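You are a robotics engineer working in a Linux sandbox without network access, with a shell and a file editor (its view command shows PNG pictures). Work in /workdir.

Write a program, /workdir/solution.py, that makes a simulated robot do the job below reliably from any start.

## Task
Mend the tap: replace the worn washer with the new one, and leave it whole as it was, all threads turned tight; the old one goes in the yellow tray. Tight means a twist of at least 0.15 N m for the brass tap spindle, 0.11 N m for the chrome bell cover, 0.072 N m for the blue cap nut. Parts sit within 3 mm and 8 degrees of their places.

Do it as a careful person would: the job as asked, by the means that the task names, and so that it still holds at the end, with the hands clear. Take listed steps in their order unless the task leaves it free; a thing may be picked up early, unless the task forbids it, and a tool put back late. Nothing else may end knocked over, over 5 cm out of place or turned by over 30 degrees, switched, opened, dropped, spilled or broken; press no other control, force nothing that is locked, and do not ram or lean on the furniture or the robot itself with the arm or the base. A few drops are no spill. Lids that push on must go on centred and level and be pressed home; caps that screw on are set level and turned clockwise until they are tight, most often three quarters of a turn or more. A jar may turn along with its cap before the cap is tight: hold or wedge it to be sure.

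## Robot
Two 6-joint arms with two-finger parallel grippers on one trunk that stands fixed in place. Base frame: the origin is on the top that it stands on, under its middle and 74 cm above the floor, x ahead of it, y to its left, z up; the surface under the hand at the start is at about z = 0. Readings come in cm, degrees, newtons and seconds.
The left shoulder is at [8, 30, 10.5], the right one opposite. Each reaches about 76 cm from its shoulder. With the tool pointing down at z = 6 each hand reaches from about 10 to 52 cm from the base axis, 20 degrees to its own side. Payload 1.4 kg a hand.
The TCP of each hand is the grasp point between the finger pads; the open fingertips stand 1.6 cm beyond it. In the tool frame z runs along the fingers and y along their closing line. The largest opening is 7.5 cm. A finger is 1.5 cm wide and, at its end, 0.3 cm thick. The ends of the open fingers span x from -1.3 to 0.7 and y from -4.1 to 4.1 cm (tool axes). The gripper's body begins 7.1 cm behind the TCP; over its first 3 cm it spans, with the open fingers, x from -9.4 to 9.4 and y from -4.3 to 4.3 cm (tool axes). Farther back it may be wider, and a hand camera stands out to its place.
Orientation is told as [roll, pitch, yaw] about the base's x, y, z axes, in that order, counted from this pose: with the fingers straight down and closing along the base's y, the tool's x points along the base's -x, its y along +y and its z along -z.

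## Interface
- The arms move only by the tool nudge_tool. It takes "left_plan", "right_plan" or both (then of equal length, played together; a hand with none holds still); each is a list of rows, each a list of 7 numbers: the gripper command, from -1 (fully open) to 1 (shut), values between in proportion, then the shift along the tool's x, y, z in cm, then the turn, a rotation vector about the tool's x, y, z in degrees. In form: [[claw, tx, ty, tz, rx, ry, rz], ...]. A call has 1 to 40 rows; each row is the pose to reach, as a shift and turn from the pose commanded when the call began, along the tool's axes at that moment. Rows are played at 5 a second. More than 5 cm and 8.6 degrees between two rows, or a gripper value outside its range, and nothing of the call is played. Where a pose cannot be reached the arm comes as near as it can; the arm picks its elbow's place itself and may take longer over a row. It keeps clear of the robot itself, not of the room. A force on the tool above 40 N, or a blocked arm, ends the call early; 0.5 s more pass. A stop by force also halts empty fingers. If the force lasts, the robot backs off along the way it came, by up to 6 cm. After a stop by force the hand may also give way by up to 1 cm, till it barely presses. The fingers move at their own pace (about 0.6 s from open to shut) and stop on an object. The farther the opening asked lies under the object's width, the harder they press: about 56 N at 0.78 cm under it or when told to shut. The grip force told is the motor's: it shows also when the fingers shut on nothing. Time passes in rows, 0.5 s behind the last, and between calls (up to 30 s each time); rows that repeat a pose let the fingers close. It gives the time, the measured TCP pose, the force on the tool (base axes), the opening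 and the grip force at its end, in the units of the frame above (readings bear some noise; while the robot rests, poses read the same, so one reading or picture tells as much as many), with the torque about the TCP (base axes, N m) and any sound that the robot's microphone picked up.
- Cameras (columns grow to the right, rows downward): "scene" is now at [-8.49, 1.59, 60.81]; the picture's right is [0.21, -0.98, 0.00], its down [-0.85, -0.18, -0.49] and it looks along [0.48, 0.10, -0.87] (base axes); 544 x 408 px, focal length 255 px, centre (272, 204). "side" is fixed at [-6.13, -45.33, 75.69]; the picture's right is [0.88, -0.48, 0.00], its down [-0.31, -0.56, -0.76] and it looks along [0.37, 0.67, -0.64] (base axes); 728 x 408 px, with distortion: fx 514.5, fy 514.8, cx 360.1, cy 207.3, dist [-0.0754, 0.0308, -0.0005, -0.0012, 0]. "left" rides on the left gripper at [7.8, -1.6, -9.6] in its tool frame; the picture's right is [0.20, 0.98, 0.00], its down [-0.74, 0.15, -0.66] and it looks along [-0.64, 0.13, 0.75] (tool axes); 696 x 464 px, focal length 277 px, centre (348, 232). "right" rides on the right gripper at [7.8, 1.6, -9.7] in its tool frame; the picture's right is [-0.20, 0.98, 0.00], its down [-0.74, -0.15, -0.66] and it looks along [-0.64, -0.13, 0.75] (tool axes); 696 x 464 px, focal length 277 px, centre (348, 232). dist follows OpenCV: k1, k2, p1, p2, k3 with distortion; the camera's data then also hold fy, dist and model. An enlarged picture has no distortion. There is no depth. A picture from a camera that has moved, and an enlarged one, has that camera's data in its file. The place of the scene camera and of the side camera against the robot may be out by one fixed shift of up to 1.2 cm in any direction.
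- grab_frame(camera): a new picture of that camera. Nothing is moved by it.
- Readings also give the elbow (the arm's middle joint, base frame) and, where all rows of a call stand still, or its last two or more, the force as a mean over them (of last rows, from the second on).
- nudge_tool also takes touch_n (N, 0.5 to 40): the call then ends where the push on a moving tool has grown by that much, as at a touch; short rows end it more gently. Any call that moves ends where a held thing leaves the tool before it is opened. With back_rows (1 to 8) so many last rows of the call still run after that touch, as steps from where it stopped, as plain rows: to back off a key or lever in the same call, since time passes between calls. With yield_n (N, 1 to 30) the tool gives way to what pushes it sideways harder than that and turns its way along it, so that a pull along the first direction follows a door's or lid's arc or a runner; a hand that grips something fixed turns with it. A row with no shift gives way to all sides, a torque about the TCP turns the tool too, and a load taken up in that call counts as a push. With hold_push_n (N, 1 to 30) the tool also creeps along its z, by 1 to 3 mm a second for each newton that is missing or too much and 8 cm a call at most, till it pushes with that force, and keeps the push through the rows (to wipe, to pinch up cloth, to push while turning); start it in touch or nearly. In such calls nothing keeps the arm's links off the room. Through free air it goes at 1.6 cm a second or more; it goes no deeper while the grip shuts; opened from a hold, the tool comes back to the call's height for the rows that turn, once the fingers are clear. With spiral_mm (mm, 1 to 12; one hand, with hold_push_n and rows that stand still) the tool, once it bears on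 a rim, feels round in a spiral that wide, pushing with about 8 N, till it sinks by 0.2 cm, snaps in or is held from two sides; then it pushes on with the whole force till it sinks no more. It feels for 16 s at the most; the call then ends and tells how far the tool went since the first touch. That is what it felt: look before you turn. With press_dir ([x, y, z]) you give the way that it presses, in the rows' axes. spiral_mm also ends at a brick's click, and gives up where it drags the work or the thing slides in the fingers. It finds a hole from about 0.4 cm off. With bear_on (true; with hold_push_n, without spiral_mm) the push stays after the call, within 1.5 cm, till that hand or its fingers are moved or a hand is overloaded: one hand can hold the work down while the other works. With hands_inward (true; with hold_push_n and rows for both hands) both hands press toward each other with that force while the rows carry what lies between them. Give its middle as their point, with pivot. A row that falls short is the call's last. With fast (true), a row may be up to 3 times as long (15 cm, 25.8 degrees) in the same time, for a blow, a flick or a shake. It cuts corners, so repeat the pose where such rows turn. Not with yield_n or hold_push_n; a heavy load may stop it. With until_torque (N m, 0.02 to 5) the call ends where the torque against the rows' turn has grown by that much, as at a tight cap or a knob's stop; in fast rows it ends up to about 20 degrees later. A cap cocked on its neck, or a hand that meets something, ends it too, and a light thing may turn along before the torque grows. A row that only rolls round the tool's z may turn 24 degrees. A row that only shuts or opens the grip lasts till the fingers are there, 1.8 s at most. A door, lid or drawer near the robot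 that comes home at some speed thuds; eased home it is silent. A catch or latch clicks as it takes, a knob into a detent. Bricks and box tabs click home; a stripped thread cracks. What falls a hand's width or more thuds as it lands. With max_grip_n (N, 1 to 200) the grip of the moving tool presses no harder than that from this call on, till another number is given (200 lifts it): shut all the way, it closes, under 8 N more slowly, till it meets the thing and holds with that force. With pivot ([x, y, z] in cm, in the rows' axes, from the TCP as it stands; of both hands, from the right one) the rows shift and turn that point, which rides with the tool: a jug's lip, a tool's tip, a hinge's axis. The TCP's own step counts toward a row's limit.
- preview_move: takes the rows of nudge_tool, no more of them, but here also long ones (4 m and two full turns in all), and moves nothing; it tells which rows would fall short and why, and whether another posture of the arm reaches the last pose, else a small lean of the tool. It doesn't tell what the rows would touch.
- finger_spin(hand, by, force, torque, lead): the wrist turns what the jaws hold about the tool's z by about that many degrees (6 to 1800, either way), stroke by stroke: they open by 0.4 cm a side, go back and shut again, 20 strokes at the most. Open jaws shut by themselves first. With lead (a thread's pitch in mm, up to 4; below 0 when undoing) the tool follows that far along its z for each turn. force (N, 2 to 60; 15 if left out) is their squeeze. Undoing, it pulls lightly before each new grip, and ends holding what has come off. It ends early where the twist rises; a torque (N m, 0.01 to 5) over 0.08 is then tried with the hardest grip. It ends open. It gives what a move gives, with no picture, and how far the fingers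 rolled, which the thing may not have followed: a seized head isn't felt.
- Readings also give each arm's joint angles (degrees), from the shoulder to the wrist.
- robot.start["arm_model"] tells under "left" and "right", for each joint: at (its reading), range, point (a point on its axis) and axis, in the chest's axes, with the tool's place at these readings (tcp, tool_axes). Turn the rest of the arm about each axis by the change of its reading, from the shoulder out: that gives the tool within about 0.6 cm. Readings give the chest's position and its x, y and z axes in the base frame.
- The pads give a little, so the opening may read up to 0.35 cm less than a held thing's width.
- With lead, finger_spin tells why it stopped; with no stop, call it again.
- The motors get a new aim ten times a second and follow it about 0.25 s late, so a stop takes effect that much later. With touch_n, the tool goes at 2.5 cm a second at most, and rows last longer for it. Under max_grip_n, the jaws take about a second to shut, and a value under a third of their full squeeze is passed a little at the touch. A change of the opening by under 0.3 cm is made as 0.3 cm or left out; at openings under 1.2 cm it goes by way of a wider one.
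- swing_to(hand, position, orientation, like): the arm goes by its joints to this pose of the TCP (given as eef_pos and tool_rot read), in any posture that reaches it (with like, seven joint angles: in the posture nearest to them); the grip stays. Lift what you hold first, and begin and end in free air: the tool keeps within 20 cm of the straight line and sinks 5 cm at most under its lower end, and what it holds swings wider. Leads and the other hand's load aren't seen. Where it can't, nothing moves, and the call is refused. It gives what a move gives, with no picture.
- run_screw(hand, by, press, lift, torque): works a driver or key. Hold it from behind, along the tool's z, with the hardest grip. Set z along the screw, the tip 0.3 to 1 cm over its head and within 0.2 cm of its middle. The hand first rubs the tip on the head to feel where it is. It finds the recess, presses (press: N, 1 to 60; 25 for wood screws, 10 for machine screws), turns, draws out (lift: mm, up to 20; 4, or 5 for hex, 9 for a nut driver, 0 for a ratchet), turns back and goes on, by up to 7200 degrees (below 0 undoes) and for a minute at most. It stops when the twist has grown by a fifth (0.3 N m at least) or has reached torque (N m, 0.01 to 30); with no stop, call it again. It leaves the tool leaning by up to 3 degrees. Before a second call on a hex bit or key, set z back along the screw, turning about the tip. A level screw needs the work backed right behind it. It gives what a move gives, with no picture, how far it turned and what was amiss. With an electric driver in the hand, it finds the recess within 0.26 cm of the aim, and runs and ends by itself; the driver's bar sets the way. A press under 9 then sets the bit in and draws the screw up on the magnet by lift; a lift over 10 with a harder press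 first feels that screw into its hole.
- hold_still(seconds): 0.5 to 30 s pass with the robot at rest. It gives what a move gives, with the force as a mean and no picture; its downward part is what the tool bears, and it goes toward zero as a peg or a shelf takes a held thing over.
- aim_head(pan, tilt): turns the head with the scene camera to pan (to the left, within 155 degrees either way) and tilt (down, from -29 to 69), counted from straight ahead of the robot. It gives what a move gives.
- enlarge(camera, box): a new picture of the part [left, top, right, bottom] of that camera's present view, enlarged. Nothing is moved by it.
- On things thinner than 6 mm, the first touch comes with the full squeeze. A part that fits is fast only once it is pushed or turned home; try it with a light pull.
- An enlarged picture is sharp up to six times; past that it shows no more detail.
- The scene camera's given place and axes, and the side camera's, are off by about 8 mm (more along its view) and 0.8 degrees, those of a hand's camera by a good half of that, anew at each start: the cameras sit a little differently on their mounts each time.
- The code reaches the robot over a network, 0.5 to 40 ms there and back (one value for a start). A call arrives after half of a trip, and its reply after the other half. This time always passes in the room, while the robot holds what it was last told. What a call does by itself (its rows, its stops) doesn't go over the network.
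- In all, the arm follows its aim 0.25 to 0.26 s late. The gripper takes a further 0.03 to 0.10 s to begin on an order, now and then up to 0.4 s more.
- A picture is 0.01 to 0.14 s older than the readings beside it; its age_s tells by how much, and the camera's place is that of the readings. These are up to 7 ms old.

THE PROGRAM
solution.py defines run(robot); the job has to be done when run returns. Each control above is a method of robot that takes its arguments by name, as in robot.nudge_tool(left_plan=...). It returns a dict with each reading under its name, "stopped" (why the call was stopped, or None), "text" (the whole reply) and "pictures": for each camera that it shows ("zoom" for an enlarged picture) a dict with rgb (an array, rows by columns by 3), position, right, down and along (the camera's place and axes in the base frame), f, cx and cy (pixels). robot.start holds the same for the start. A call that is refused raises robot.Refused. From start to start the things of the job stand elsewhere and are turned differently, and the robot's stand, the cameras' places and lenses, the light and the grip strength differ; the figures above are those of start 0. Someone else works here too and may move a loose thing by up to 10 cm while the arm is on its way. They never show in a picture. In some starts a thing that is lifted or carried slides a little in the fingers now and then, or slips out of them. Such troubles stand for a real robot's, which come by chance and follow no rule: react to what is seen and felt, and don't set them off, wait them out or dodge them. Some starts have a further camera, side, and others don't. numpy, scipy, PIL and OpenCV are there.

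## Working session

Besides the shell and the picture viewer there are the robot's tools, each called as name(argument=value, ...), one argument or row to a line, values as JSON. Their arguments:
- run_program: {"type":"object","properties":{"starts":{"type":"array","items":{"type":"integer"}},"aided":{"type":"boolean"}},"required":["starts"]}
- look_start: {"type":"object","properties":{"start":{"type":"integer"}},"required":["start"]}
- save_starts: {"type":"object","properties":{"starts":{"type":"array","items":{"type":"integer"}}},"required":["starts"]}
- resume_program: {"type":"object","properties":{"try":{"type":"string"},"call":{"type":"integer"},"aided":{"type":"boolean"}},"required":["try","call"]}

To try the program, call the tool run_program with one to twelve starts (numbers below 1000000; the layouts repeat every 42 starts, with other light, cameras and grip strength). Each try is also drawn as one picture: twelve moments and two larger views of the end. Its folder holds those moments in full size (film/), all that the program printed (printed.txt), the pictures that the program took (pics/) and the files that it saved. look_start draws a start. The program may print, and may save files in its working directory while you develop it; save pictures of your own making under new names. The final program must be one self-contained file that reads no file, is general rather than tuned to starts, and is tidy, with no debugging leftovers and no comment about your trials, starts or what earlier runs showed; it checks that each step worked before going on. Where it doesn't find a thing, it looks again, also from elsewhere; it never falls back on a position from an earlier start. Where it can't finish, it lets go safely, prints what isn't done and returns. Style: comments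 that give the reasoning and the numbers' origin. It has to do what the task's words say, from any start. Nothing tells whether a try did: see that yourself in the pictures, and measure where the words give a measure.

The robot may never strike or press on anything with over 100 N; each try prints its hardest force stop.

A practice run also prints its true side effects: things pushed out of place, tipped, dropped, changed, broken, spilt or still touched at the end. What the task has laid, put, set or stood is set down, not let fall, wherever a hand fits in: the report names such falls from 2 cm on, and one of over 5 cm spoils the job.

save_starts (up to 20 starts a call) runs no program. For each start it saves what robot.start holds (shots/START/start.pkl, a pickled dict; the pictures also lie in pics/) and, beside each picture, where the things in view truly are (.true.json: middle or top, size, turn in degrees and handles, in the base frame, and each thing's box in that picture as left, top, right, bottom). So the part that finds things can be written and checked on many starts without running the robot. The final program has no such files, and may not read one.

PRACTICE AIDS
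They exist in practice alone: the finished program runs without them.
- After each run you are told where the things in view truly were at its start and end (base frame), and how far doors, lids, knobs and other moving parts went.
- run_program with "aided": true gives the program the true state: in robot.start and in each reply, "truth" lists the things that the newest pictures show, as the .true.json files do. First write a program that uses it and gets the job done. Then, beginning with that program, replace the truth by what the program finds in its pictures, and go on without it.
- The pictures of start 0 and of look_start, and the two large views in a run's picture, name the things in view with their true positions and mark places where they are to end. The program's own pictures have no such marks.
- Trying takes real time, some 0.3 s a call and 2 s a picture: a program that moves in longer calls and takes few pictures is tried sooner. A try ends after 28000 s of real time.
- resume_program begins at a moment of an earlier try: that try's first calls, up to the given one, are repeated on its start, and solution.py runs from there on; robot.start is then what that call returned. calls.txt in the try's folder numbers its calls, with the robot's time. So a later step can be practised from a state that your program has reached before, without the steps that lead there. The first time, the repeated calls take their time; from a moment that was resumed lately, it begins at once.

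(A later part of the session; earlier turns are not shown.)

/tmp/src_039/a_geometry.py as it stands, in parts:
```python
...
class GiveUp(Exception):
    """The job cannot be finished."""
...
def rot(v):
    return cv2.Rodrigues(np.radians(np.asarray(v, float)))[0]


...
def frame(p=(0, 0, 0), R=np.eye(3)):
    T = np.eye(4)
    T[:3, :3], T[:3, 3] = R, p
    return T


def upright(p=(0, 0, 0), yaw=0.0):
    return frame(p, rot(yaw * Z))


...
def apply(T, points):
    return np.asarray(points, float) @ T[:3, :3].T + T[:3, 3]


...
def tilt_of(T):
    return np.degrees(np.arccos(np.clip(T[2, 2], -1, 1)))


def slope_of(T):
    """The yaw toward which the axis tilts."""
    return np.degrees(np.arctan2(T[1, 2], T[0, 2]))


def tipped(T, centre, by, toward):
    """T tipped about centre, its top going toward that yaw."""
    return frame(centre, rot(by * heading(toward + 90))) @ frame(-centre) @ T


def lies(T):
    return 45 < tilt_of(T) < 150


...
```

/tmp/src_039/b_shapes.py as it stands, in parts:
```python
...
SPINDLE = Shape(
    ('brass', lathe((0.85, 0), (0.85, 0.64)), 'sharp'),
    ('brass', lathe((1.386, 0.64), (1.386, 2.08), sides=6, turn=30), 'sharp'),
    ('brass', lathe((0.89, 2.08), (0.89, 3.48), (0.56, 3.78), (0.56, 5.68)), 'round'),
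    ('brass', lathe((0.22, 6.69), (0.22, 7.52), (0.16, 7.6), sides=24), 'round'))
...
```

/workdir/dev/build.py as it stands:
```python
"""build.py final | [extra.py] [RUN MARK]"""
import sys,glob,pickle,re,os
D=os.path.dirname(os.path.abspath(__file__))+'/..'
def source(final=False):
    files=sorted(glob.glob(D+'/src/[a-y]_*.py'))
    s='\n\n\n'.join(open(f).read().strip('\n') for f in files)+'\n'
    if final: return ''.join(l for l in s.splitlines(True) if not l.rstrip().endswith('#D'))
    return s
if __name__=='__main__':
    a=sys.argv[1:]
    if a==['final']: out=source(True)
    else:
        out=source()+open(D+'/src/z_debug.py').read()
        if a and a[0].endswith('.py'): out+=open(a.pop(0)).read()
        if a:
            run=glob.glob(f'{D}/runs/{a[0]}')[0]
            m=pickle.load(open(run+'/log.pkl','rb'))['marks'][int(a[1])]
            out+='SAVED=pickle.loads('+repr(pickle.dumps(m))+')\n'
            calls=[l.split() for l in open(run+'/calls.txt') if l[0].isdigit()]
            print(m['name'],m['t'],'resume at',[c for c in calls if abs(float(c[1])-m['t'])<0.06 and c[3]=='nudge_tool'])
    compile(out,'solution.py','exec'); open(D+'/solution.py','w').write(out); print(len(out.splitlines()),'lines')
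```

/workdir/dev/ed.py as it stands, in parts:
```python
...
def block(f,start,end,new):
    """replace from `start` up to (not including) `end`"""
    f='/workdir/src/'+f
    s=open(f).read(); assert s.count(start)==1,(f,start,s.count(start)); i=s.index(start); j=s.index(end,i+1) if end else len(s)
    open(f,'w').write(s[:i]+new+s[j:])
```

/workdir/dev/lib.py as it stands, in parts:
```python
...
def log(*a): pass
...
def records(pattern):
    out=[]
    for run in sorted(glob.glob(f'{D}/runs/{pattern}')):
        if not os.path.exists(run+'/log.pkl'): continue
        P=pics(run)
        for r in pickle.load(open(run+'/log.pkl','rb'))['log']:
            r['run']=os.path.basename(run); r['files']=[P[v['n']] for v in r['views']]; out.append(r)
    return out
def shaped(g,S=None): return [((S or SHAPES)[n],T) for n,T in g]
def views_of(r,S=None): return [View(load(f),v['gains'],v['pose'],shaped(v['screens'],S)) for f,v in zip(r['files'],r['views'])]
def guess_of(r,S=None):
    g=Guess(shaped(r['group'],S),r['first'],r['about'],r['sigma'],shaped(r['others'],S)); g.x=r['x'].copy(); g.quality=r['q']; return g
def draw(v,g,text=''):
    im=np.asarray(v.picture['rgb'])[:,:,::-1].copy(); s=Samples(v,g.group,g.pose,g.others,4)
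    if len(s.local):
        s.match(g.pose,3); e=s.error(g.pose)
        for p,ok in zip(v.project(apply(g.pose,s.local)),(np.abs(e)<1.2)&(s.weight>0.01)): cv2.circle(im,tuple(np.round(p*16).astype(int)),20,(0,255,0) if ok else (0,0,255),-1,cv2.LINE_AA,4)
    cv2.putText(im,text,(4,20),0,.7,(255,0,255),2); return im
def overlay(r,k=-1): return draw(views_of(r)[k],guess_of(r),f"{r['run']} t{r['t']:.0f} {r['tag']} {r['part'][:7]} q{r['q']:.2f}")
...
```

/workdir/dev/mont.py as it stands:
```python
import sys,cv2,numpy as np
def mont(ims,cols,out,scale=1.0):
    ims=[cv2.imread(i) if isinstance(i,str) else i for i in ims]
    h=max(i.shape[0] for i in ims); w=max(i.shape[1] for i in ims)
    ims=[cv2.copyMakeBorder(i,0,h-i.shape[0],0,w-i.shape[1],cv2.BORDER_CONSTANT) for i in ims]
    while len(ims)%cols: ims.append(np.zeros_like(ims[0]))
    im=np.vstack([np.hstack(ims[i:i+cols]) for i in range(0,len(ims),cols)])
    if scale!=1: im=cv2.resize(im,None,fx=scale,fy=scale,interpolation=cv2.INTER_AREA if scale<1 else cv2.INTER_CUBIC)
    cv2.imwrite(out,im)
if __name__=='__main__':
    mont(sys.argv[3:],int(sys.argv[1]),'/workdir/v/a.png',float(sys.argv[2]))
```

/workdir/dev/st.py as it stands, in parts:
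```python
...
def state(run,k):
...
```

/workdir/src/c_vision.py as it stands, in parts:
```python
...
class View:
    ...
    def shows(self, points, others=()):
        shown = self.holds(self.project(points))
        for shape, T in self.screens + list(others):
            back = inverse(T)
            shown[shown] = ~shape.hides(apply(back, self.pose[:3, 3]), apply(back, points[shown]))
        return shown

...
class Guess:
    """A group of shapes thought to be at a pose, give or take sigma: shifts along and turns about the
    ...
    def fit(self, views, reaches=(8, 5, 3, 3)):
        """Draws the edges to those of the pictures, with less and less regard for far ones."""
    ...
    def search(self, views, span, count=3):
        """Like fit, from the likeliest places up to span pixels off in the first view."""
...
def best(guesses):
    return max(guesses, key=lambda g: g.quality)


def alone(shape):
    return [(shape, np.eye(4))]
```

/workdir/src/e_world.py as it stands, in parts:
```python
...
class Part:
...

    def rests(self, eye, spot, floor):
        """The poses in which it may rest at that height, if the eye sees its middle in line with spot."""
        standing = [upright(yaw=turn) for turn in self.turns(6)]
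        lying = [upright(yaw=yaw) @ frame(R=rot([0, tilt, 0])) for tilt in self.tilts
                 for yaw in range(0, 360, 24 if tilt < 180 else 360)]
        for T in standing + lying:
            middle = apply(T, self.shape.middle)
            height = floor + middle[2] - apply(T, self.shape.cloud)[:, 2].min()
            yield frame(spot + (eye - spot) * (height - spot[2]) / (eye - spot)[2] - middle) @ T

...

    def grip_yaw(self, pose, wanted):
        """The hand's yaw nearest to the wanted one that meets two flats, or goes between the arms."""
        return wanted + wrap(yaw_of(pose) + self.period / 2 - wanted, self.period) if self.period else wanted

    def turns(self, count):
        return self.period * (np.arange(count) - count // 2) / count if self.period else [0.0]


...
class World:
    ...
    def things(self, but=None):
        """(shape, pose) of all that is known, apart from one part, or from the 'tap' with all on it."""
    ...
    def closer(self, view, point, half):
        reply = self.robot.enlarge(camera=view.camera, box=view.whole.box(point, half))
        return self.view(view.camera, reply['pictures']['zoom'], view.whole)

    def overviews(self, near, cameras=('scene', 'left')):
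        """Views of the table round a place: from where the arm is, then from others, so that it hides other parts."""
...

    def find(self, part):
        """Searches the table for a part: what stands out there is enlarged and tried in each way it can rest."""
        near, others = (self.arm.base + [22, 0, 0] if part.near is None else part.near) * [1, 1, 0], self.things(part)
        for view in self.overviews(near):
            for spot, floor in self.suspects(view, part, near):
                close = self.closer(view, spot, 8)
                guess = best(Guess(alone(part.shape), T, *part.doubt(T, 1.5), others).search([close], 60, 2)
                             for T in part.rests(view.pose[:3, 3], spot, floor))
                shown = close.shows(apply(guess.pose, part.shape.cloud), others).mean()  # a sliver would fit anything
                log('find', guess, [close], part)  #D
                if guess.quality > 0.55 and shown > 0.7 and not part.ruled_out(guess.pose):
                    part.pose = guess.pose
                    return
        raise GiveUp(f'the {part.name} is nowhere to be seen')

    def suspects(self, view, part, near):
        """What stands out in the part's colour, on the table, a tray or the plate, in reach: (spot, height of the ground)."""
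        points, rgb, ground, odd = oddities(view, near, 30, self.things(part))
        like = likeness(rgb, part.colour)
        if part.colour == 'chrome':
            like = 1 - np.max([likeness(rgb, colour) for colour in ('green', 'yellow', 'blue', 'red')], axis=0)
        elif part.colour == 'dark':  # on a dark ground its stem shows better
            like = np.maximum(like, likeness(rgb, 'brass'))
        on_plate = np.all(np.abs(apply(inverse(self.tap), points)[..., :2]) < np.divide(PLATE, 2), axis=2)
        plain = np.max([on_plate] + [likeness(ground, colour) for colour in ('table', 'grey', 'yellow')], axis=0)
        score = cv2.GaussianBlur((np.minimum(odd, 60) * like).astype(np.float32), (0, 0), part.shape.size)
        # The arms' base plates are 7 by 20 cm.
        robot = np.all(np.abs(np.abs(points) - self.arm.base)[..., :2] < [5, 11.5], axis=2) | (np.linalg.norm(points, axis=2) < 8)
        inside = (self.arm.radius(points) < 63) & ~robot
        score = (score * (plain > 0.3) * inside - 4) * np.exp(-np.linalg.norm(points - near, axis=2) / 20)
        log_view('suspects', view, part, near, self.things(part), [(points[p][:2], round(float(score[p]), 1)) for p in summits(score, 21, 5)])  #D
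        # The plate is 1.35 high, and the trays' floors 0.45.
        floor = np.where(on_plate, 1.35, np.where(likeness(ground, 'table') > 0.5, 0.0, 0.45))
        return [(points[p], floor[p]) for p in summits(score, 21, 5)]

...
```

View /workdir/runs/040_start72/film.png

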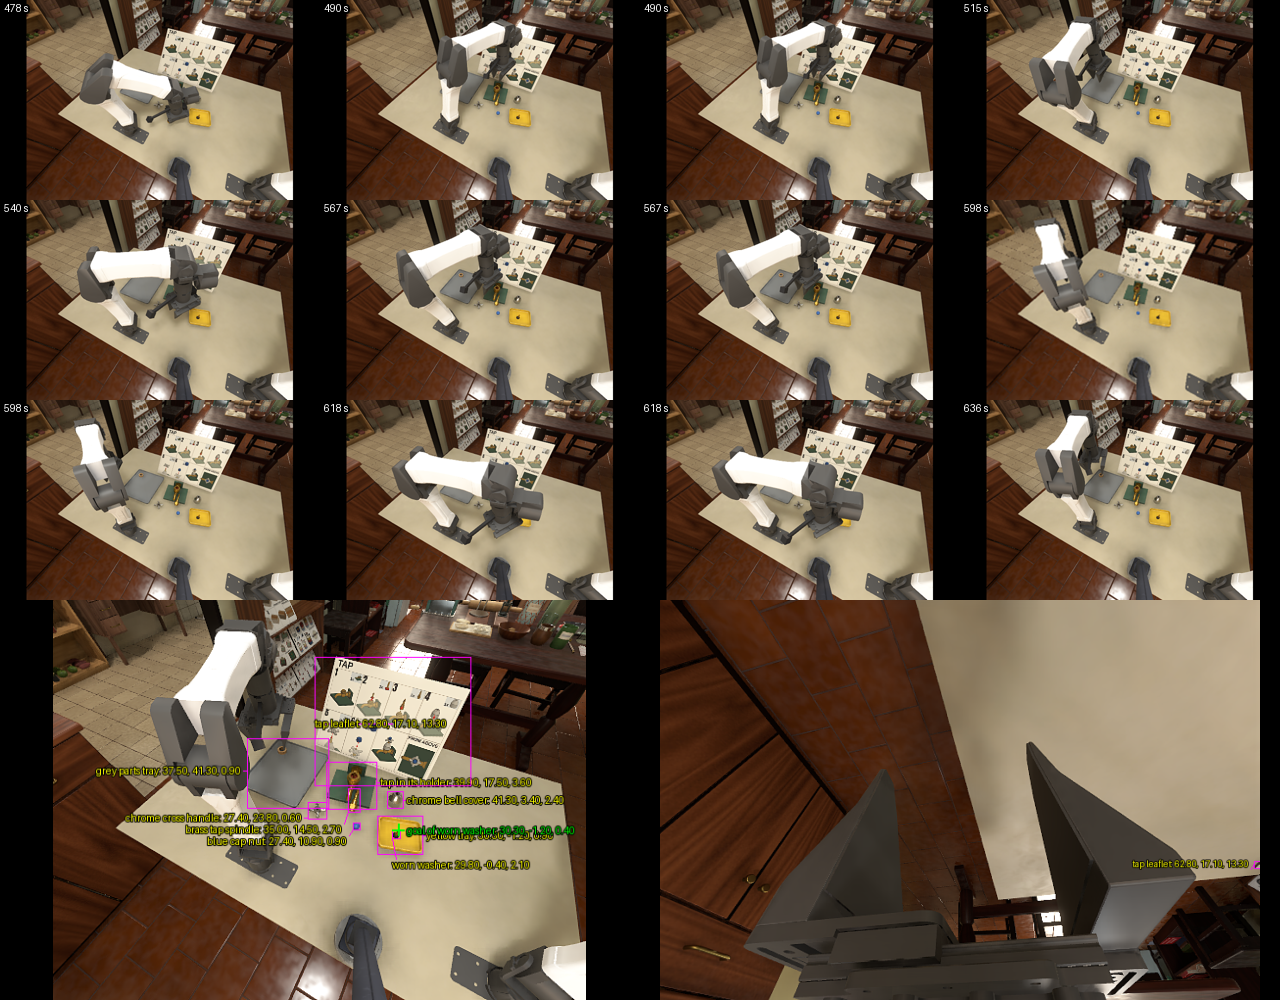

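```bash
cd /workdir; cat > /tmp/e.py <<'E'
import sys; sys.path.insert(0,'/workdir/dev')
from lib import *
R=[r for r in records('040*') if r['tag']=='find' and r['q']>0.36]
mont([overlay(r) for r in R][:9],3,D+'/v/a.png',0.75)
for r in R: g=guess_of(r); print(round(r['t']),round(r['q'],2),apply(g.pose,SPINDLE.middle),tilt_of(g.pose),slope_of(g.pose))
E
python3 /tmp/e.py
```

```text
486 0.49 [34.31 14.25  3.83] 0.09168057203708403 -106.4550485311135
486 0.54 [36.29 14.32  2.23] 98.59103125241093 -5.129102912265076
515 0.45 [34.32 14.24  3.84] 0.051625400162316856 69.90012690965192
515 0.42 [35.3  14.51  1.41] 98.9549032461088 169.31244518749355
515 0.41 [38.59 14.45  2.22] 98.49906183228474 -26.292105363926755
540 0.38 [36.32 14.03  1.41] 99.22305556270332 2.526686538435476
540 0.37 [28.35 -4.65  1.26] 98.16586031484786 113.96973790797155
567 0.48 [34.31 14.23  3.82] 0.07475800459950414 107.4808900570344
567 0.38 [35.87 14.79  0.94] 98.4999677757951 175.62483622766092
598 0.48 [34.33 14.24  3.84] 0.05174243732876927 53.36049860301745
618 0.36 [35.26 13.82  2.25] 98.30269535918274 -0.27206402456544004
```

View /workdir/v/a.png

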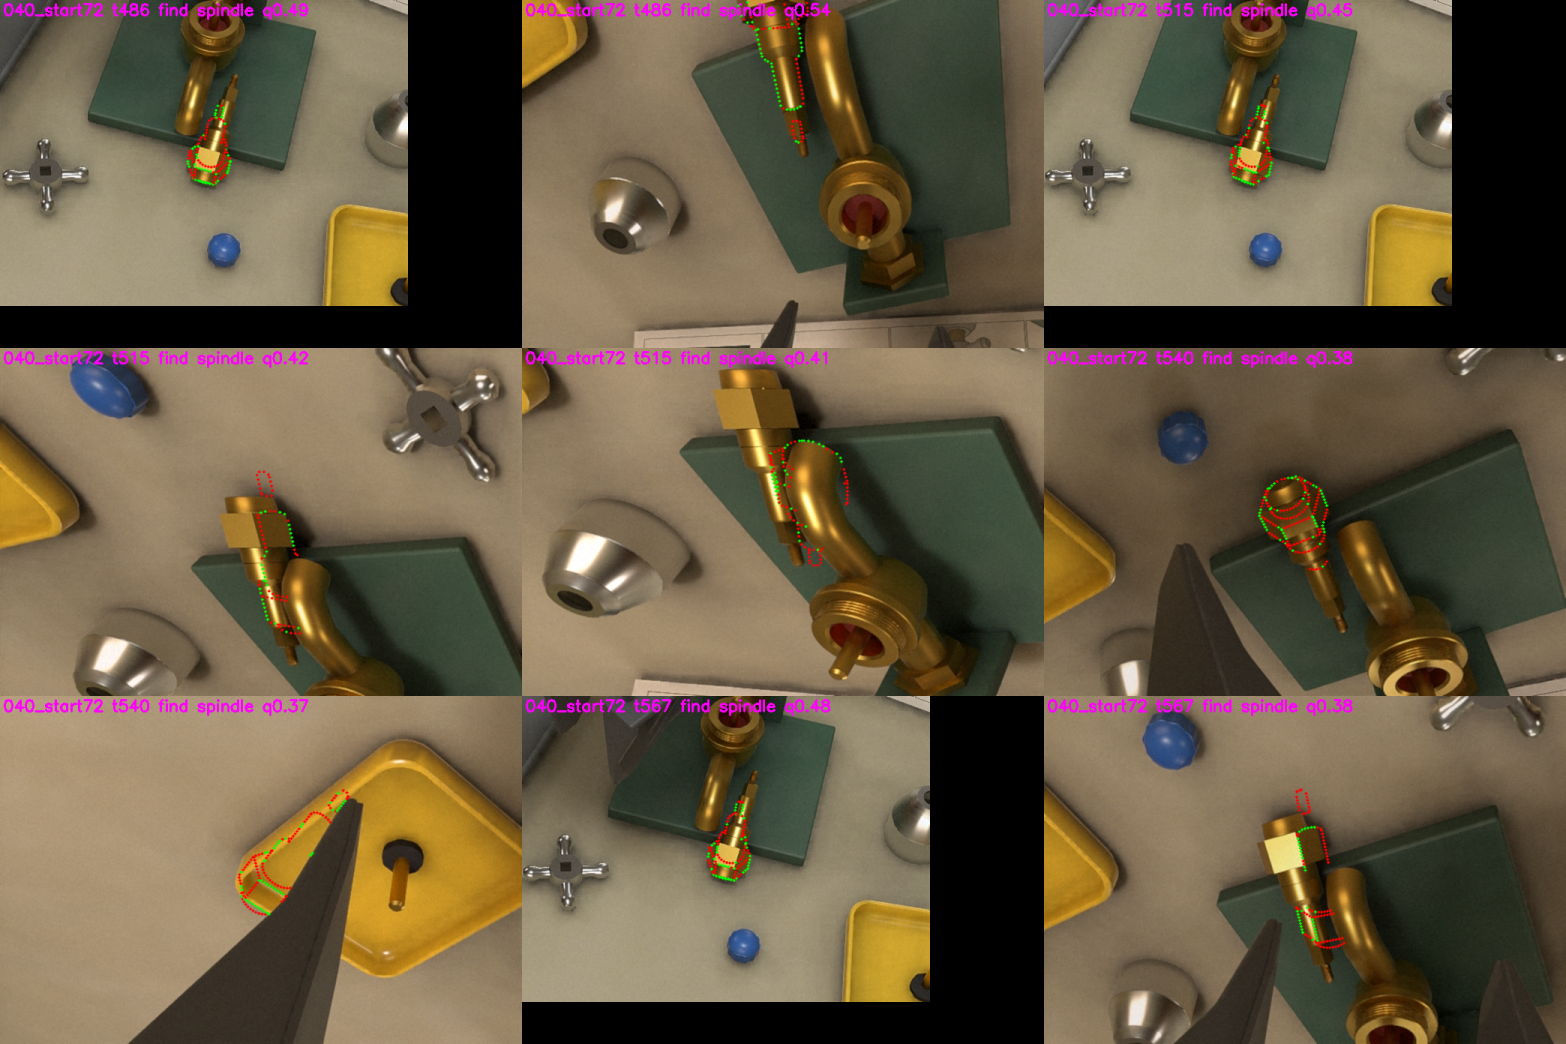

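```bash
cd /workdir; cat > /tmp/ed2.py <<'E'
import sys; sys.path.insert(0,'/workdir/dev')
from ed import *
block('e_world.py','    def rests(','    def grip_yaw(','''    def rests(self, eye, spot, floor, propped):
        """The poses in which it may rest at that height, if the eye sees its middle in line with spot.

        Propped up on a rim or on the plate's edge, it is tipped out of these by some 20 degrees.
        """
        tilts = [tilt + by for tilt in (0, *self.tilts) for by in ((-22, 22) if propped else (0,)) if 0 <= tilt + by <= 180]
        poses = [upright(yaw=yaw) @ frame(R=rot([0, tilt, 0])) @ upright(yaw=turn) for tilt in tilts
                 for yaw in range(0, 360, 360 if tilt % 180 == 0 else 24 if 45 < tilt < 150 else 60)
                 for turn in self.turns(6 if tilt == 0 else 3 if tilt < 45 else 1)]
        for T in poses:
            middle = apply(T, self.shape.middle)
            height = floor + middle[2] - apply(T, self.shape.cloud)[:, 2].min()
            pose = frame(spot + (eye - spot) * (height - spot[2]) / (eye - spot)[2] - middle) @ T
            if sum(np.linalg.norm((pose - miss)[:3, 3]) < 2 and lies(miss) == lies(pose) for miss in self.misses) < 2:
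                yield pose

    def unrest(self, pose):
        """The least turn that takes it from that tilt to one at which it rests."""
        return min(np.subtract((0, *self.tilts), tilt_of(pose)), key=abs)

    def settled(self, pose):
        """The rest into which it tips, about its lowest point, when it is let go in that pose."""
        points = apply(pose, self.shape.cloud)
        return tipped(pose, points[np.argmin(points[:, 2])], self.unrest(pose), slope_of(pose))

    def doubt(self, pose, shift):
        """The frame and the sigmas for fitting it near a pose: the farther that is from a rest, the less sure."""
        about, play = upright(apply(pose, self.shape.middle), slope_of(pose)), 0.5 * abs(self.unrest(pose))
        if lies(pose):
            return about, [shift, shift, 0.3, 20 if self.period else 0.01, 3 + play, 12]
        return about, [shift, shift, 0.3, 0.7 + play, 0.7 + play, 10 if self.period else 0.01]

''')
block('e_world.py','    def find(self, part):','    def suspects(','''    def find(self, part):
        """Searches the table for a part: what stands out there is enlarged and tried in each way it can rest."""
        near = (self.arm.base + [22, 0, 0] if part.near is None else part.near) * [1, 1, 0]
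        for view in self.overviews(near):
            for rank, (spot, floor) in enumerate(self.suspects(view, part, near)):
                part.pose = self.recognise(part, self.closer(view, spot, 8), spot, floor, thorough=rank < 2)
                if part.pose is not None:
                    return
        raise GiveUp(f'the {part.name} is nowhere to be seen')

    def recognise(self, part, view, spot, floor, thorough):
        others, guesses = self.things(part), []
        for propped in (False, True):
            if not propped or (thorough and all(g.quality < 0.7 for g in guesses)):
                guesses += [Guess(alone(part.shape), T, *part.doubt(T, 1.5), others).search([view], 60, 2)
                            for T in part.rests(view.pose[:3, 3], spot, floor, propped)]
        if guesses: log('find', best(guesses), [view], part)  #D
        # A sliver of the part would fit anything.
        found = [g for g in guesses if g.quality > 0.55 and view.shows(apply(g.pose, part.shape.cloud), others).mean() > 0.7]
        return best(found).pose if found else None

''')
E
python3 /tmp/ed2.py; cat > dev/evfind.py <<'E'
"""replay of recognise on logged searches"""
from st import *
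import lib
from multiprocessing import Pool
cv2.setNumThreads(1)
job=state('036_start54',3)
def cases(pat):
    out=[]; cur=None
    for r in records(pat):
        if r['tag']=='suspects': cur=0
        elif r['tag']=='find': out.append((r,cur)); cur+=1
    return out
C=[c for p in sys.argv[1].split(',') for c in cases(p) if c[1]<int(sys.argv[2]) and not (c[0]['t']<40)]
def one(k):
    r,rank=C[k]; part=[p for p in job.parts if p.name==r['part']][0]; v=views_of(r)[0]; eye=v.pose[:3,3]
    m=apply(r['first'],part.shape.middle); spot=m+(eye-m)*(1.5-m[2])/(eye-m)[2]; floor=round(apply(r['first'],part.shape.cloud)[:,2].min(),2)
    job.things=lambda but=None: shaped(r['others']); G=[]
    lib.log=lambda tag,g,*a: G.append(g); t=time.time()
    T=job.recognise(part,v,spot,floor,True); g=G[0]
    return f"{r['run']} {r['t']:.0f} {r['part']} #{rank} was {r['q']:.2f} {tilt_of(guess_of(r).pose):.0f} now {g.quality:.2f} {tilt_of(g.pose):.0f} {slope_of(g.pose):.0f} {apply(g.pose,part.shape.middle)} {T is not None} {time.time()-t:.1f}s",draw(v,g,f'{g.quality:.2f}')
if __name__=='__main__':
    with Pool(2) as p: o=p.map(one,range(len(C)))
    for l,_ in o: print(l)
    mont([im for _,im in o][:12],4,D+'/v/a.png',0.55)
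E
cd dev; python3 evfind.py '040*' 2
```

```text
040_start72 486 spindle #0 was 0.49 0 now 0.92 61 6 [36.87 14.54  1.89] True 8.6s
040_start72 486 spindle #1 was 0.25 100 now 0.32 68 180 [31.38  4.26  2.29] False 8.8s
040_start72 486 spindle #0 was 0.54 99 now 0.69 76 1 [36.   14.59  3.21] False 8.4s
040_start72 486 spindle #1 was 0.22 98 now 0.22 98 -138 [34.21 -6.01  1.42] False 8.0s
040_start72 515 spindle #0 was 0.45 0 now 0.90 62 6 [36.88 14.54  1.88] True 8.6s
040_start72 515 spindle #1 was 0.29 100 now 0.31 24 -139 [32.54  3.56  4.3 ] False 8.7s
040_start72 515 spindle #0 was 0.42 99 now 0.42 99 169 [35.3  14.51  1.41] False 8.0s
040_start72 515 spindle #1 was 0.19 99 now 0.23 79 162 [30.92  5.67  2.3 ] False 7.2s
040_start72 540 spindle #0 was 0.22 99 now 0.28 20 -115 [32.32  3.27  4.31] False 8.8s
040_start72 540 spindle #1 was 0.24 99 now 0.29 135 6 [35.78 -4.13  2.58] False 8.4s
040_start72 540 spindle #0 was 0.38 99 now 0.56 70 5 [36.51 14.12  2.46] True 8.1s
040_start72 540 spindle #1 was 0.19 99 now 0.27 25 -148 [32.02  3.67  4.37] False 8.9s
040_start72 567 spindle #0 was 0.48 0 now 0.92 62 6 [36.86 14.54  1.91] True 9.0s
040_start72 567 spindle #1 was 0.27 98 now 0.30 121 -35 [33.89  2.93  2.58] False 8.9s
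040_start72 567 spindle #0 was 0.21 98 now 0.23 16 -136 [32.84  4.    4.38] False 8.2s
040_start72 567 spindle #1 was 0.18 99 now 0.25 26 117 [25.79  3.63  4.32] False 8.4s
040_start72 598 spindle #0 was 0.48 0 now 0.90 62 6 [36.88 14.54  1.88] True 8.8s
040_start72 598 spindle #1 was 0.29 98 now 0.32 24 -139 [32.53  3.57  4.3 ] False 8.4s
040_start72 618 spindle #0 was 0.23 0 now 0.29 132 -21 [30.52 -6.48  2.59] False 8.5s
040_start72 618 spindle #0 was 0.36 98 now 0.54 67 6 [35.74 14.02  3.18] False 8.8s
040_start72 618 spindle #1 was 0.26 99 now 0.26 99 -115 [29.58  1.3   1.48] False 8.2s
```

```bash
cd /workdir/dev; python3 evfind.py '033*,034*,036*,038*' 2 | awk '$(NF-13)<0.7 || 1' | python3 -c "
import sys,re
for l in sys.stdin:
    if float(re.search(r'was ([\d.]+)',l)[1])<0.7: print(l.rstrip())
"
```

```text
033_start0 204 handle #0 was 0.64 0 now 0.64 0 -78 [38.35  5.48  0.63] True 3.2s
033_start0 448 worn washer #0 was 0.36 102 now 0.36 81 97 [46.44 21.42  1.21] False 5.0s
033_start0 554 spindle #0 was 0.29 99 now 0.33 69 155 [33.62 -1.06  2.29] False 8.1s
033_start0 554 spindle #1 was 0.32 0 now 0.34 20 161 [27.84  0.27  4.24] False 8.2s
033_start0 554 spindle #0 was 0.20 0 now 0.20 0 147 [28.75  0.37  4.2 ] False 7.5s
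033_start0 554 spindle #1 was 0.21 101 now 0.22 33 119 [34.45  0.37  4.36] False 8.3s
033_start0 570 spindle #0 was 0.27 99 now 0.34 67 157 [33.68 -1.04  2.3 ] False 8.9s
033_start0 570 spindle #1 was 0.34 0 now 0.34 0 48 [28.43  0.16  4.24] False 9.2s
033_start0 570 spindle #0 was 0.17 0 now 0.40 99 123 [40.78  9.62  0.92] False 8.0s
033_start0 583 spindle #0 was 0.30 0 now 0.32 14 -7 [29.04 -0.12  4.29] False 9.0s
033_start0 583 spindle #1 was 0.29 99 now 0.33 67 157 [33.68 -1.04  2.3 ] False 8.7s
033_start0 583 spindle #0 was 0.17 0 now 0.25 23 76 [28.67  1.05  4.24] False 9.1s
033_start0 595 spindle #0 was 0.30 0 now 0.30 0 85 [28.34  0.16  4.23] False 9.4s
033_start0 595 spindle #1 was 0.31 99 now 0.31 99 150 [33.24 -0.71  1.3 ] False 8.7s
033_start0 595 spindle #0 was 0.16 0 now 0.21 19 125 [28.1   1.29  4.24] False 8.3s
033_start0 595 spindle #1 was 0.20 99 now 0.24 31 161 [33.86 -0.51  4.39] False 8.8s
033_start0 614 spindle #0 was 0.27 99 now 0.34 69 154 [33.66 -1.04  2.3 ] False 9.1s
033_start0 614 spindle #1 was 0.30 0 now 0.33 19 164 [28.02  0.29  4.26] False 9.1s
033_start0 626 spindle #0 was 0.20 97 now 0.32 135 9 [32.47 -0.79  2.56] False 8.4s
033_start0 626 spindle #0 was 0.19 0 now 0.28 79 151 [32.47 -1.06  2.41] False 8.4s
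033_start0 626 spindle #1 was 0.22 99 now 0.25 111 -36 [34.47 -2.64  2.53] False 8.7s
033_start3 191 handle #0 was 0.57 0 now 0.57 0 -141 [44.61 -5.71  0.59] True 2.8s
033_start3 466 spindle #0 was 0.26 0 now 0.31 19 147 [26.35 -9.79  4.24] False 8.8s
033_start3 466 spindle #1 was 0.25 99 now 0.32 23 129 [ 29.29 -18.5    4.32] False 8.5s
033_start3 466 spindle #0 was 0.15 0 now 0.20 21 176 [ 25.68 -11.06   4.25] False 8.8s
033_start3 466 spindle #1 was 0.22 98 now 0.24 33 170 [31.21 -7.62  4.41] False 8.9s
033_start3 563 worn washer #0 was 0.21 102 now 0.31 125 -72 [35.02 14.47  1.14] False 6.4s
033_start3 563 worn washer #1 was 0.28 0 now 0.31 78 95 [ 8.26 21.8   1.24] False 6.5s
033_start3 563 worn washer #0 was 0.28 102 now 0.28 123 -167 [  8.7  -26.16   1.62] False 6.1s
033_start3 563 worn washer #1 was 0.25 102 now 0.56 83 -97 [47.46  9.36  1.27] True 6.7s
033_start3 586 worn washer #0 was 0.26 102 now 0.32 80 -1 [ 6.79 20.32  1.21] False 6.6s
033_start3 586 worn washer #1 was 0.35 102 now 0.35 102 -174 [  7.71 -20.02   0.64] False 6.5s
033_start3 586 worn washer #0 was 0.46 102 now 0.46 102 -76 [47.17 29.46  0.74] False 6.3s
033_start3 586 worn washer #1 was 0.15 102 now 0.22 125 -171 [35.92 27.25  1.61] False 6.8s
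033_start3 612 worn washer #0 was 0.35 102 now 0.35 102 46 [27.35 -1.38  1.09] False 6.4s
033_start3 612 worn washer #1 was 0.42 102 now 0.44 126 94 [23.06 -2.54  1.16] False 6.5s
033_start3 612 worn washer #0 was 0.32 0 now 0.42 127 -93 [ 2.12 -7.07  1.65] False 7.0s
033_start3 612 worn washer #1 was 0.24 102 now 0.33 129 -120 [ -0.38 -10.8    1.15] False 6.8s
033_start3 636 worn washer #0 was 0.33 102 now 0.44 78 143 [36.55  6.19  1.68] False 5.9s
033_start3 636 worn washer #1 was 0.27 0 now 0.31 78 94 [ 8.26 21.8   1.24] False 6.1s
033_start3 636 worn washer #0 was 0.31 102 now 0.31 129 -119 [ 0.38 -6.71  1.66] False 6.2s
033_start3 636 worn washer #1 was 0.31 102 now 0.35 122 -166 [  8.77 -26.2    1.62] False 6.0s
033_start3 660 worn washer #0 was 0.26 102 now 0.32 80 -1 [ 6.79 20.32  1.21] False 6.2s
033_start3 660 worn washer #1 was 0.35 102 now 0.35 102 -174 [  7.71 -20.02   0.64] False 6.2s
033_start3 660 worn washer #0 was 0.29 102 now 0.32 77 -2 [28.76 16.95  1.25] False 6.4s
033_start3 660 worn washer #1 was 0.33 102 now 0.36 122 -166 [20.61 18.67  1.18] False 6.3s
033_start3 687 worn washer #0 was 0.35 102 now 0.43 130 -1 [30.39 -1.84  1.2 ] False 5.4s
033_start3 687 worn washer #1 was 0.33 102 now 0.33 102 147 [13.46 17.81  0.65] False 5.4s
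033_start3 687 worn washer #0 was 0.25 0 now 0.37 102 -9 [  0.17 -10.54   0.69] False 5.4s
033_start3 687 worn washer #1 was 0.29 102 now 0.30 127 -96 [ 2.32 -6.56  1.62] False 5.4s
033_start6 183 handle #0 was 0.56 0 now 0.61 22 121 [19.59  9.97  1.37] True 2.8s
033_start6 299 bell cover #0 was 0.37 90 now 0.37 90 121 [34.77 47.74  2.66] False 12.1s
033_start6 299 bell cover #1 was 0.20 112 now 0.21 134 -72 [28.54 36.72  2.86] False 15.0s
033_start6 739 bell cover #0 was 0.51 0 now 0.51 0 -8 [15.77  4.62  2.34] False 14.5s
033_start6 739 bell cover #1 was 0.45 114 now 0.47 67 85 [20.45 22.21  2.97] False 14.4s
033_start6 739 bell cover #0 was 0.27 112 now 0.69 0 30 [15.95  4.37  2.26] True 16.8s
033_start6 739 bell cover #1 was 0.14 90 now 0.26 69 -170 [6.6  0.06 2.93] False 15.7s
034_start0 201 handle #0 was 0.60 0 now 0.60 0 38 [30.98  7.34  0.6 ] True 3.0s
034_start0 445 worn washer #1 was 0.31 102 now 0.32 80 -120 [27.49  0.33  1.65] False 5.3s
034_start0 584 spindle #0 was 0.57 100 now 0.57 100 39 [19.76 14.35  0.97] True 7.5s
034_start3 186 handle #0 was 0.64 0 now 0.66 23 -1 [43.09 -1.21  1.5 ] True 2.7s
034_start6 183 handle #0 was 0.17 0 now 0.17 0 -161 [21.22 28.05  0.6 ] False 2.8s
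034_start6 183 handle #1 was 0.18 0 now 0.22 23 -1 [19.33 10.43  1.35] False 2.9s
034_start6 183 handle #0 was 0.54 0 now 0.57 20 -58 [21.67 10.93  1.35] True 3.3s
034_start6 183 handle #1 was 0.03 0 now 0.03 22 -121 [7.98 1.23 1.47] False 3.2s
034_start6 195 handle #0 was 0.64 0 now 0.64 0 -141 [21.81 11.06  0.61] True 3.6s
034_start6 212 handle #0 was 0.69 0 now 0.69 0 -135 [21.81 11.08  0.6 ] True 3.5s
034_start6 233 handle #0 was 0.65 0 now 0.65 0 -149 [21.82 11.11  0.6 ] True 3.4s
034_start6 233 handle #1 was 0.21 0 now 0.21 0 6 [34.14 33.75  0.61] False 3.3s
034_start6 233 handle #0 was 0.43 0 now 0.52 21 -128 [21.76 11.11  1.33] False 2.9s
034_start6 233 handle #1 was 0.11 0 now 0.13 23 179 [35.62  5.79  1.37] False 3.3s
034_start6 246 handle #0 was 0.69 0 now 0.69 0 -176 [21.82 11.12  0.6 ] True 3.4s
034_start6 246 handle #1 was 0.10 0 now 0.12 22 -122 [10.32 24.68  1.33] False 3.4s
034_start6 246 handle #0 was 0.35 0 now 0.47 22 -118 [21.53 11.27  1.49] False 3.2s
034_start6 246 handle #1 was 0.11 0 now 0.17 24 63 [41.76  5.84  1.39] False 3.4s
034_start6 260 handle #0 was 0.15 0 now 0.15 0 -104 [13.92 22.6   0.59] False 3.6s
034_start6 260 handle #1 was 0.20 0 now 0.22 22 180 [23.6   0.54  1.8 ] False 3.6s
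034_start6 260 handle #0 was 0.50 0 now 0.57 20 -119 [21.64 10.82  1.36] True 3.3s
034_start6 260 handle #1 was 0.49 0 now 0.49 0 -10 [44.59  4.75  0.61] False 3.3s
034_start6 272 handle #1 was 0.12 0 now 0.15 22 58 [24.71 33.66  1.81] False 3.4s
034_start6 272 handle #0 was 0.49 0 now 0.56 20 -54 [21.62 11.04  1.36] True 3.3s
034_start6 272 handle #1 was 0.04 0 now 0.07 22 180 [27.82  8.22  1.46] False 3.4s
034_start6 285 handle #1 was 0.09 0 now 0.15 22 120 [10.28 25.53  1.34] False 3.6s
034_start6 285 handle #0 was 0.40 0 now 0.48 20 -117 [21.16 11.56  1.49] False 2.9s
034_start6 285 handle #1 was 0.03 0 now 0.08 22 -179 [28.21  7.5   1.34] False 2.9s
034_start6 298 handle #0 was 0.12 0 now 0.20 22 3 [10.45 21.29  1.49] False 3.5s
034_start6 298 handle #1 was 0.24 0 now 0.25 23 4 [24.39  0.03  1.78] False 3.4s
034_start6 298 handle #0 was 0.59 0 now 0.63 21 -120 [21.61 10.82  1.36] True 3.3s
034_start6 298 handle #1 was 0.13 0 now 0.18 22 1 [36.44  9.77  1.76] False 3.3s
036_start61 710 handle #0 was 0.49 0 now 0.53 21 -5 [20.51 -4.46  1.47] False 3.3s
036_start61 710 handle #1 was 0.13 0 now 0.20 20 119 [40.45 22.81  1.49] False 3.3s
038_start55 640 bell cover #0 was 0.68 0 now 0.72 158 5 [21.83  3.63  2.55] True 15.0s
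038_start58 389 spindle #0 was 0.24 0 now 0.36 22 142 [29.59 -2.26  4.29] False 8.9s
038_start58 610 spindle #0 was 0.69 0 now 0.69 0 76 [24.36 -1.71  3.76] True 8.6s
038_start58 862 handle #0 was 0.56 0 now 0.57 21 -55 [25.6   3.38  1.35] True 3.4s
038_start73 329 bell cover #0 was 0.33 112 now 0.39 157 -59 [34.36  8.75  2.63] False 15.4s
038_start73 329 bell cover #1 was 0.59 112 now 0.59 112 71 [29.63 -1.52  2.04] True 15.0s
038_start73 494 spindle #0 was 0.66 100 now 0.66 100 -24 [51.76  0.91  0.95] True 8.6s
038_start73 940 handle #0 was 0.65 0 now 0.65 0 93 [33.81  6.6   0.61] True 3.5s
038_start74 440 worn washer #0 was 0.27 102 now 0.31 130 -4 [42.67 -1.13  1.23] False 6.2s
038_start74 440 worn washer #1 was 0.37 102 now 0.41 80 24 [ 27.11 -13.62   1.65] False 6.3s
038_start75 310 bell cover #0 was 0.34 90 now 0.35 133 -168 [30.39  4.5   2.41] False 14.1s
038_start75 519 worn washer #0 was 0.34 102 now 0.41 78 0 [50.64  2.81  1.25] False 5.4s
038_start75 519 worn washer #1 was 0.24 102 now 0.37 124 -144 [41.49 -2.1   1.59] False 6.1s
038_start75 896 bell cover #0 was 0.62 112 now 0.62 112 113 [ 14.76 -25.47   2.03] True 12.2s
038_start77 186 handle #0 was 0.12 0 now 0.14 22 -121 [33.54 22.93  1.33] False 3.7s
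038_start77 186 handle #1 was 0.53 0 now 0.53 0 161 [29.25  8.89  0.6 ] False 3.6s
038_start77 702 bell cover #0 was 0.42 112 now 0.42 112 -1 [47.41 27.65  2.06] False 14.5s
038_start77 702 bell cover #1 was 0.21 90 now 0.38 71 96 [40.38 23.53  2.91] False 14.6s
038_start77 702 bell cover #0 was 0.16 90 now 0.37 70 97 [37.37 23.55  2.93] False 13.8s
038_start77 702 bell cover #1 was 0.19 90 now 0.35 74 -51 [42.02 24.82  2.96] False 13.3s
038_start77 937 handle #0 was 0.15 0 now 0.16 24 -58 [29.4  20.16  1.35] False 2.9s
038_start77 937 handle #1 was 0.08 0 now 0.17 22 58 [33.62 20.66  1.32] False 2.7s
038_start78 491 worn washer #0 was 0.30 102 now 0.38 22 59 [30.78  2.66  2.37] False 4.6s
038_start78 623 spindle #0 was 0.69 0 now 0.69 0 -139 [32.62 15.82  4.22] True 6.1s
```

```bash
cd /workdir; cat > /tmp/ed3.py <<'E'
import sys; sys.path.insert(0,'/workdir/dev')
from ed import *
block('e_world.py','    def find(self, part):','    def suspects(','''    def find(self, part):
        """Searches the table for a part: what stands out there is enlarged and tried in each way it can rest."""
        near, found = (self.arm.base + [22, 0, 0] if part.near is None else part.near) * [1, 1, 0], [(0, None)]
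        for k, view in enumerate(self.overviews(near)):
            for rank, (spot, floor) in enumerate(self.suspects(view, part, near)):
                close = self.closer(view, spot, 8)
                fits = self.recognise(part, close, part.rests(view.pose[:3, 3], spot, floor, False))
                if rank < 2 and all(quality < 0.7 for quality, _ in fits):
                    fits += self.recognise(part, close, part.rests(view.pose[:3, 3], spot, floor, True))
                found += fits
                quality, pose = max(found, key=lambda fit: fit[0])
                if quality > 0.55 - 0.015 * k:  # less is asked as the views run out: the close look will tell
                    part.pose = pose
                    return
        raise GiveUp(f'the {part.name} is nowhere to be seen')

    def recognise(self, part, view, poses):
        """(quality, pose) of the fits from these poses. Propped ones count less, and slivers, which fit anything, not at all."""
        others = self.things(part)
        guesses = [Guess(alone(part.shape), T, *part.doubt(T, 1.5), others).search([view], 60, 2) for T in poses]
        if guesses: log('find', best(guesses), [view], part)  #D
        return [(g.quality - 0.003 * abs(part.unrest(g.pose)), g.pose) for g in guesses
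                if g.quality > 0.35 and view.shows(apply(g.pose, part.shape.cloud), others).mean() > 0.7]

''')
E
python3 /tmp/ed3.py; python3 dev/build.py 038_start72 8
```

```text
mishap 481.2 resume at [['302', '481.2', 's', 'nudge_tool']]
1829 lines
```

resume_program(
  try="038_start72",
  call=302,
  aided=true,
)

```text
start 72: the program ran to its end; ended at 995 s after 290 calls; force stops 0; side effects: none; picture: runs/041_start72/film.png
truly, at the start (base frame, cm): tap in its holder middle [39.9, 17.5, 3.6], turned -81.0 degrees; new washer middle [30.6, 36.1, 2.2], turned -89.0 degrees; chrome cross handle middle [40.1, 17.5, 12.7], turned -81.0 degrees; brass tap spindle middle [40.1, 17.5, 10.2], turned -81.0 degrees; chrome bell cover middle [40.1, 17.5, 8.6], turned -81.0 degrees; blue cap nut middle [40.1, 17.5, 14.2], turned -81.0 degrees; canilla scrap top [30.3, -1.2, 0.4], turned -74.0 degrees; grey parts tray middle [37.5, 41.3, 0.9], turned -89.0 degrees; tap leaflet middle [62.8, 17.1, 13.3], turned -92.0 degrees; yellow tray middle [30.3, -1.2, 0.9], turned -74.0 degrees
truly, at the end (base frame, cm): tap in its holder middle [39.9, 17.5, 3.6], turned -81.0 degrees; new washer middle [40.1, 17.5, 7.3], turned -122.0 degrees; chrome cross handle middle [40.1, 17.4, 12.7], turned -80.0 degrees; brass tap spindle middle [40.0, 17.5, 10.2], turned 10.0 degrees; chrome bell cover middle [40.0, 17.5, 8.6], turned 22.0 degrees; blue cap nut middle [40.0, 17.5, 14.2], turned -1.0 degrees; worn washer middle [29.8, -0.4, 2.1], turned -111.0 degrees; canilla scrap top [30.3, -1.2, 0.4], turned -74.0 degrees; grey parts tray middle [37.5, 41.3, 0.9], turned -89.0 degrees; tap leaflet middle [62.8, 17.1, 13.3], turned -92.0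 degrees; yellow tray middle [30.3, -1.2, 0.9], turned -74.0 degrees
Trying again: the bell cover is not where it was.
The tap is mended.
```

```bash
cd /workdir; head -42 runs/041_start72/out.txt | cut -c1-170; grep -n -B8 -A12 "mishap" runs/041_start72/out.txt | cut -c1-170
```

```text
 481.2 MARK 0 fit the spindle 
 485.7 tap  q 0.77 [-0.03  0.08 -0.01 -0.39 -0.04  0.01]
 485.7 on tap spindle q 0.17 [-0.04  0.2  -0.03 -4.42 -0.32  0.21]
 485.7 suspects spindle scene [(array([32.9 , 12.46]), 13.2), (array([33.5 ,  3.66]), 10.5), (array([27.3 ,  2.46]), 7.5), (array([35.7 , -4.54]), 7.0), (array([29.3 , -6
 485.7 find spindle q 0.76 [ 1.64 -0.11 -0.   -0.92  0.96  2.89]
 485.7 approach (np.float64(0.13802131076521984), 6.6) 18
 496.0 loose spindle q 0.54 [ 0.04 -0.   -0.04 -0.49 -0.22 -0.05]
 496.0 approach (np.float64(0.04801460417024617), 6.6) 18
 503.6 loose spindle q 0.59 [-0.01 -0.    0.02  0.18  0.07 -0.07]
 503.6 approach (np.float64(-0.04396016905091171), 6.6) 18
 508.8 loose spindle q 0.51 [ 0.07  0.01 -0.05  0.35 -0.22 -0.11]
 508.8 approach (np.float64(0.11001439383858935), 6.6) 18
 521.4 closed spindle 2.7
 522.8 site spindle [19.01  9.42  0.  ] 118 0
 533.2 landed [-0.09 -0.07  0.66 -0.02  0.59 -0.2 ] [-0.13 -0.14  0.95 -0.85  0.49 -0.15]
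 539.2 closed spindle 1.36
 540.6 site spindle [20.61  3.02  0.  ] 0 0
 547.1 slid? 0.1 0.3 [ 0.44 -0.06  1.26  0.09  1.06 -2.64]
 547.1 held spindle q 0.3 [ 0.44 -0.06  1.26  0.09  1.06 -2.64]
 553.4 landed [ 0.44 -0.93 -0.42 -2.58 -1.09 -0.1 ] [ 0.55 -1.16  1.41 -2.98 -1.63 -0.04]
 554.3 stood 14.41 59.08
 557.2    CHECK spindle err [-1.36 -0.17 -0.46] true [  5.41 -25.02   3.8 ] tilt 0.0 0 at [20.7, 0.8, 3.8] yaw 19.33 20.0
 557.2 approach (np.float64(1.5), 4.2) 19
 560.3 loose spindle q 0.72 [ -0.    -0.01  -0.02  -0.14   0.1  -12.04]
 560.3 approach (np.float64(1.5), 4.2) 19
 565.7 loose spindle q 0.72 [ 0.02  0.05  0.07 -0.25  0.16  0.24]
 565.7 approach (np.float64(1.5), 4.2) 19
 574.9 closed spindle 2.36
 576.1 slid? 0.71 0.72 [ 0.13  0.05 -0.01  0.09 15.31  0.06]
 576.1 held spindle q 0.71 [ 0.13  0.05 -0.01  0.09  0.4   0.14]
 576.1    CHECK spindle err [ 0.46 -0.22  0.06] true [  5.36 -25.12   6.1 ] tilt 0.79 1 at [20.5, 0.9, 6.1] yaw 19.81 20.0
 576.1 hold [-0.22  0.08 -0.02] 11.55 12
 580.7 tap  q 0.79 [-0.03  0.03  0.04 -0.35 -0.1   0.  ]
 580.7 slid? 0.7 0.72 [-0.04 -0.01  0.02 -0.29 -0.55 -0.02]
 580.7 held spindle q 0.7 [-0.03 -0.01  0.02 -0.34 -0.23  0.17]
 585.7 tap  q 0.81 [ 0.02  0.06  0.02 -0.37 -0.06  0.01]
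 585.7 slid? 0.73 0.72 [-0.02 -0.01  0.03  0.14 -0.59 -0.76]
 585.7 held spindle q 0.73 [-0.03 -0.01  0.04  0.14 -0.35 -0.55]
 585.7 align spindle 9.35 [0.08 0.02]
 589.7 tap  q 0.81 [-0.03  0.05  0.01 -0.36 -0.06  0.03]
 589.7 held spindle q 0.77 [-0.02 -0.    0.02  0.14 -0.12  0.02]
 589.7 align spindle 9.35 [ 0.03 -0.03]
61- 676.0 snug spindle -7.83 0.65 0.35 2.36
62- 680.0 tap  q 0.67 [-0.05 -0.08 -0.05 -0.28 -0.01 -0.17]
63- 680.0 on tap spindle q 0.76 [-0.01  0.01  0.03  0.16 -0.18  6.1 ]
64- 680.0    CHECK spindle err [0.09 0.03 0.  ] true [-0.09 -0.03 10.2 ] tilt 0.28 0 at [40.0, 17.5, 10.2] yaw 90.76 91.0
65- 680.0 MARK 1 fit the bell cover 
66- 680.0 approach (np.float64(1.5), 6.0) 14
67- 684.4 loose bell cover q 0.0 [ 0.  0. -0.  0. -0.  0.]
68- 684.4 loose bell cover q 0.34 [ 0.01  0.01  0.    0.28 -0.22 -0.  ]
69: 684.4 MARK 2 mishap the bell cover is not where it was
70- 695.6 suspects bell cover scene [(array([43.23, -4.29]), 27.4), (array([51.63, -0.89]), 14.7), (array([53.83, 10.91]), 13.5), (array([51.03,  3.91]), 13.1), (array([2
71- 695.6 find bell cover q 0.8 [-0.01 -0.5  -0.01 -0.02  0.06  0.  ]
72- 695.6 approach (np.float64(1.5), 6.0) 10
73- 702.8 loose bell cover q 0.69 [ 0.   -0.01 -0.02  0.23  0.19  0.  ]
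74- 702.8 approach (np.float64(1.5), 6.0) 10
75- 711.1 closed bell cover 4.31
76- 712.4 held bell cover q 0.83 [-0.03  0.03  0.06 -0.38 -0.31 -0.  ]
77- 712.4    CHECK bell cover err [0.15 0.1  0.16] true [ 15.98 -15.31   5.5 ] tilt 0.42 0 at [41.2, -4.6, 5.5] yaw 81.25 40.0
78- 712.4 hold [-0.05  0.01 -0.13] 15.99 16
79- 716.4 tap  q 0.82 [ 0.03  0.16 -0.01 -0.33  0.02  0.34]
80- 716.4 held bell cover q 0.84 [-0.04  0.03  0.03 -0.11 -0.06  0.  ]
81- 722.0 tap  q 0.79 [ 0.02 -0.03  0.05  0.11 -0.01 -0.23]
```

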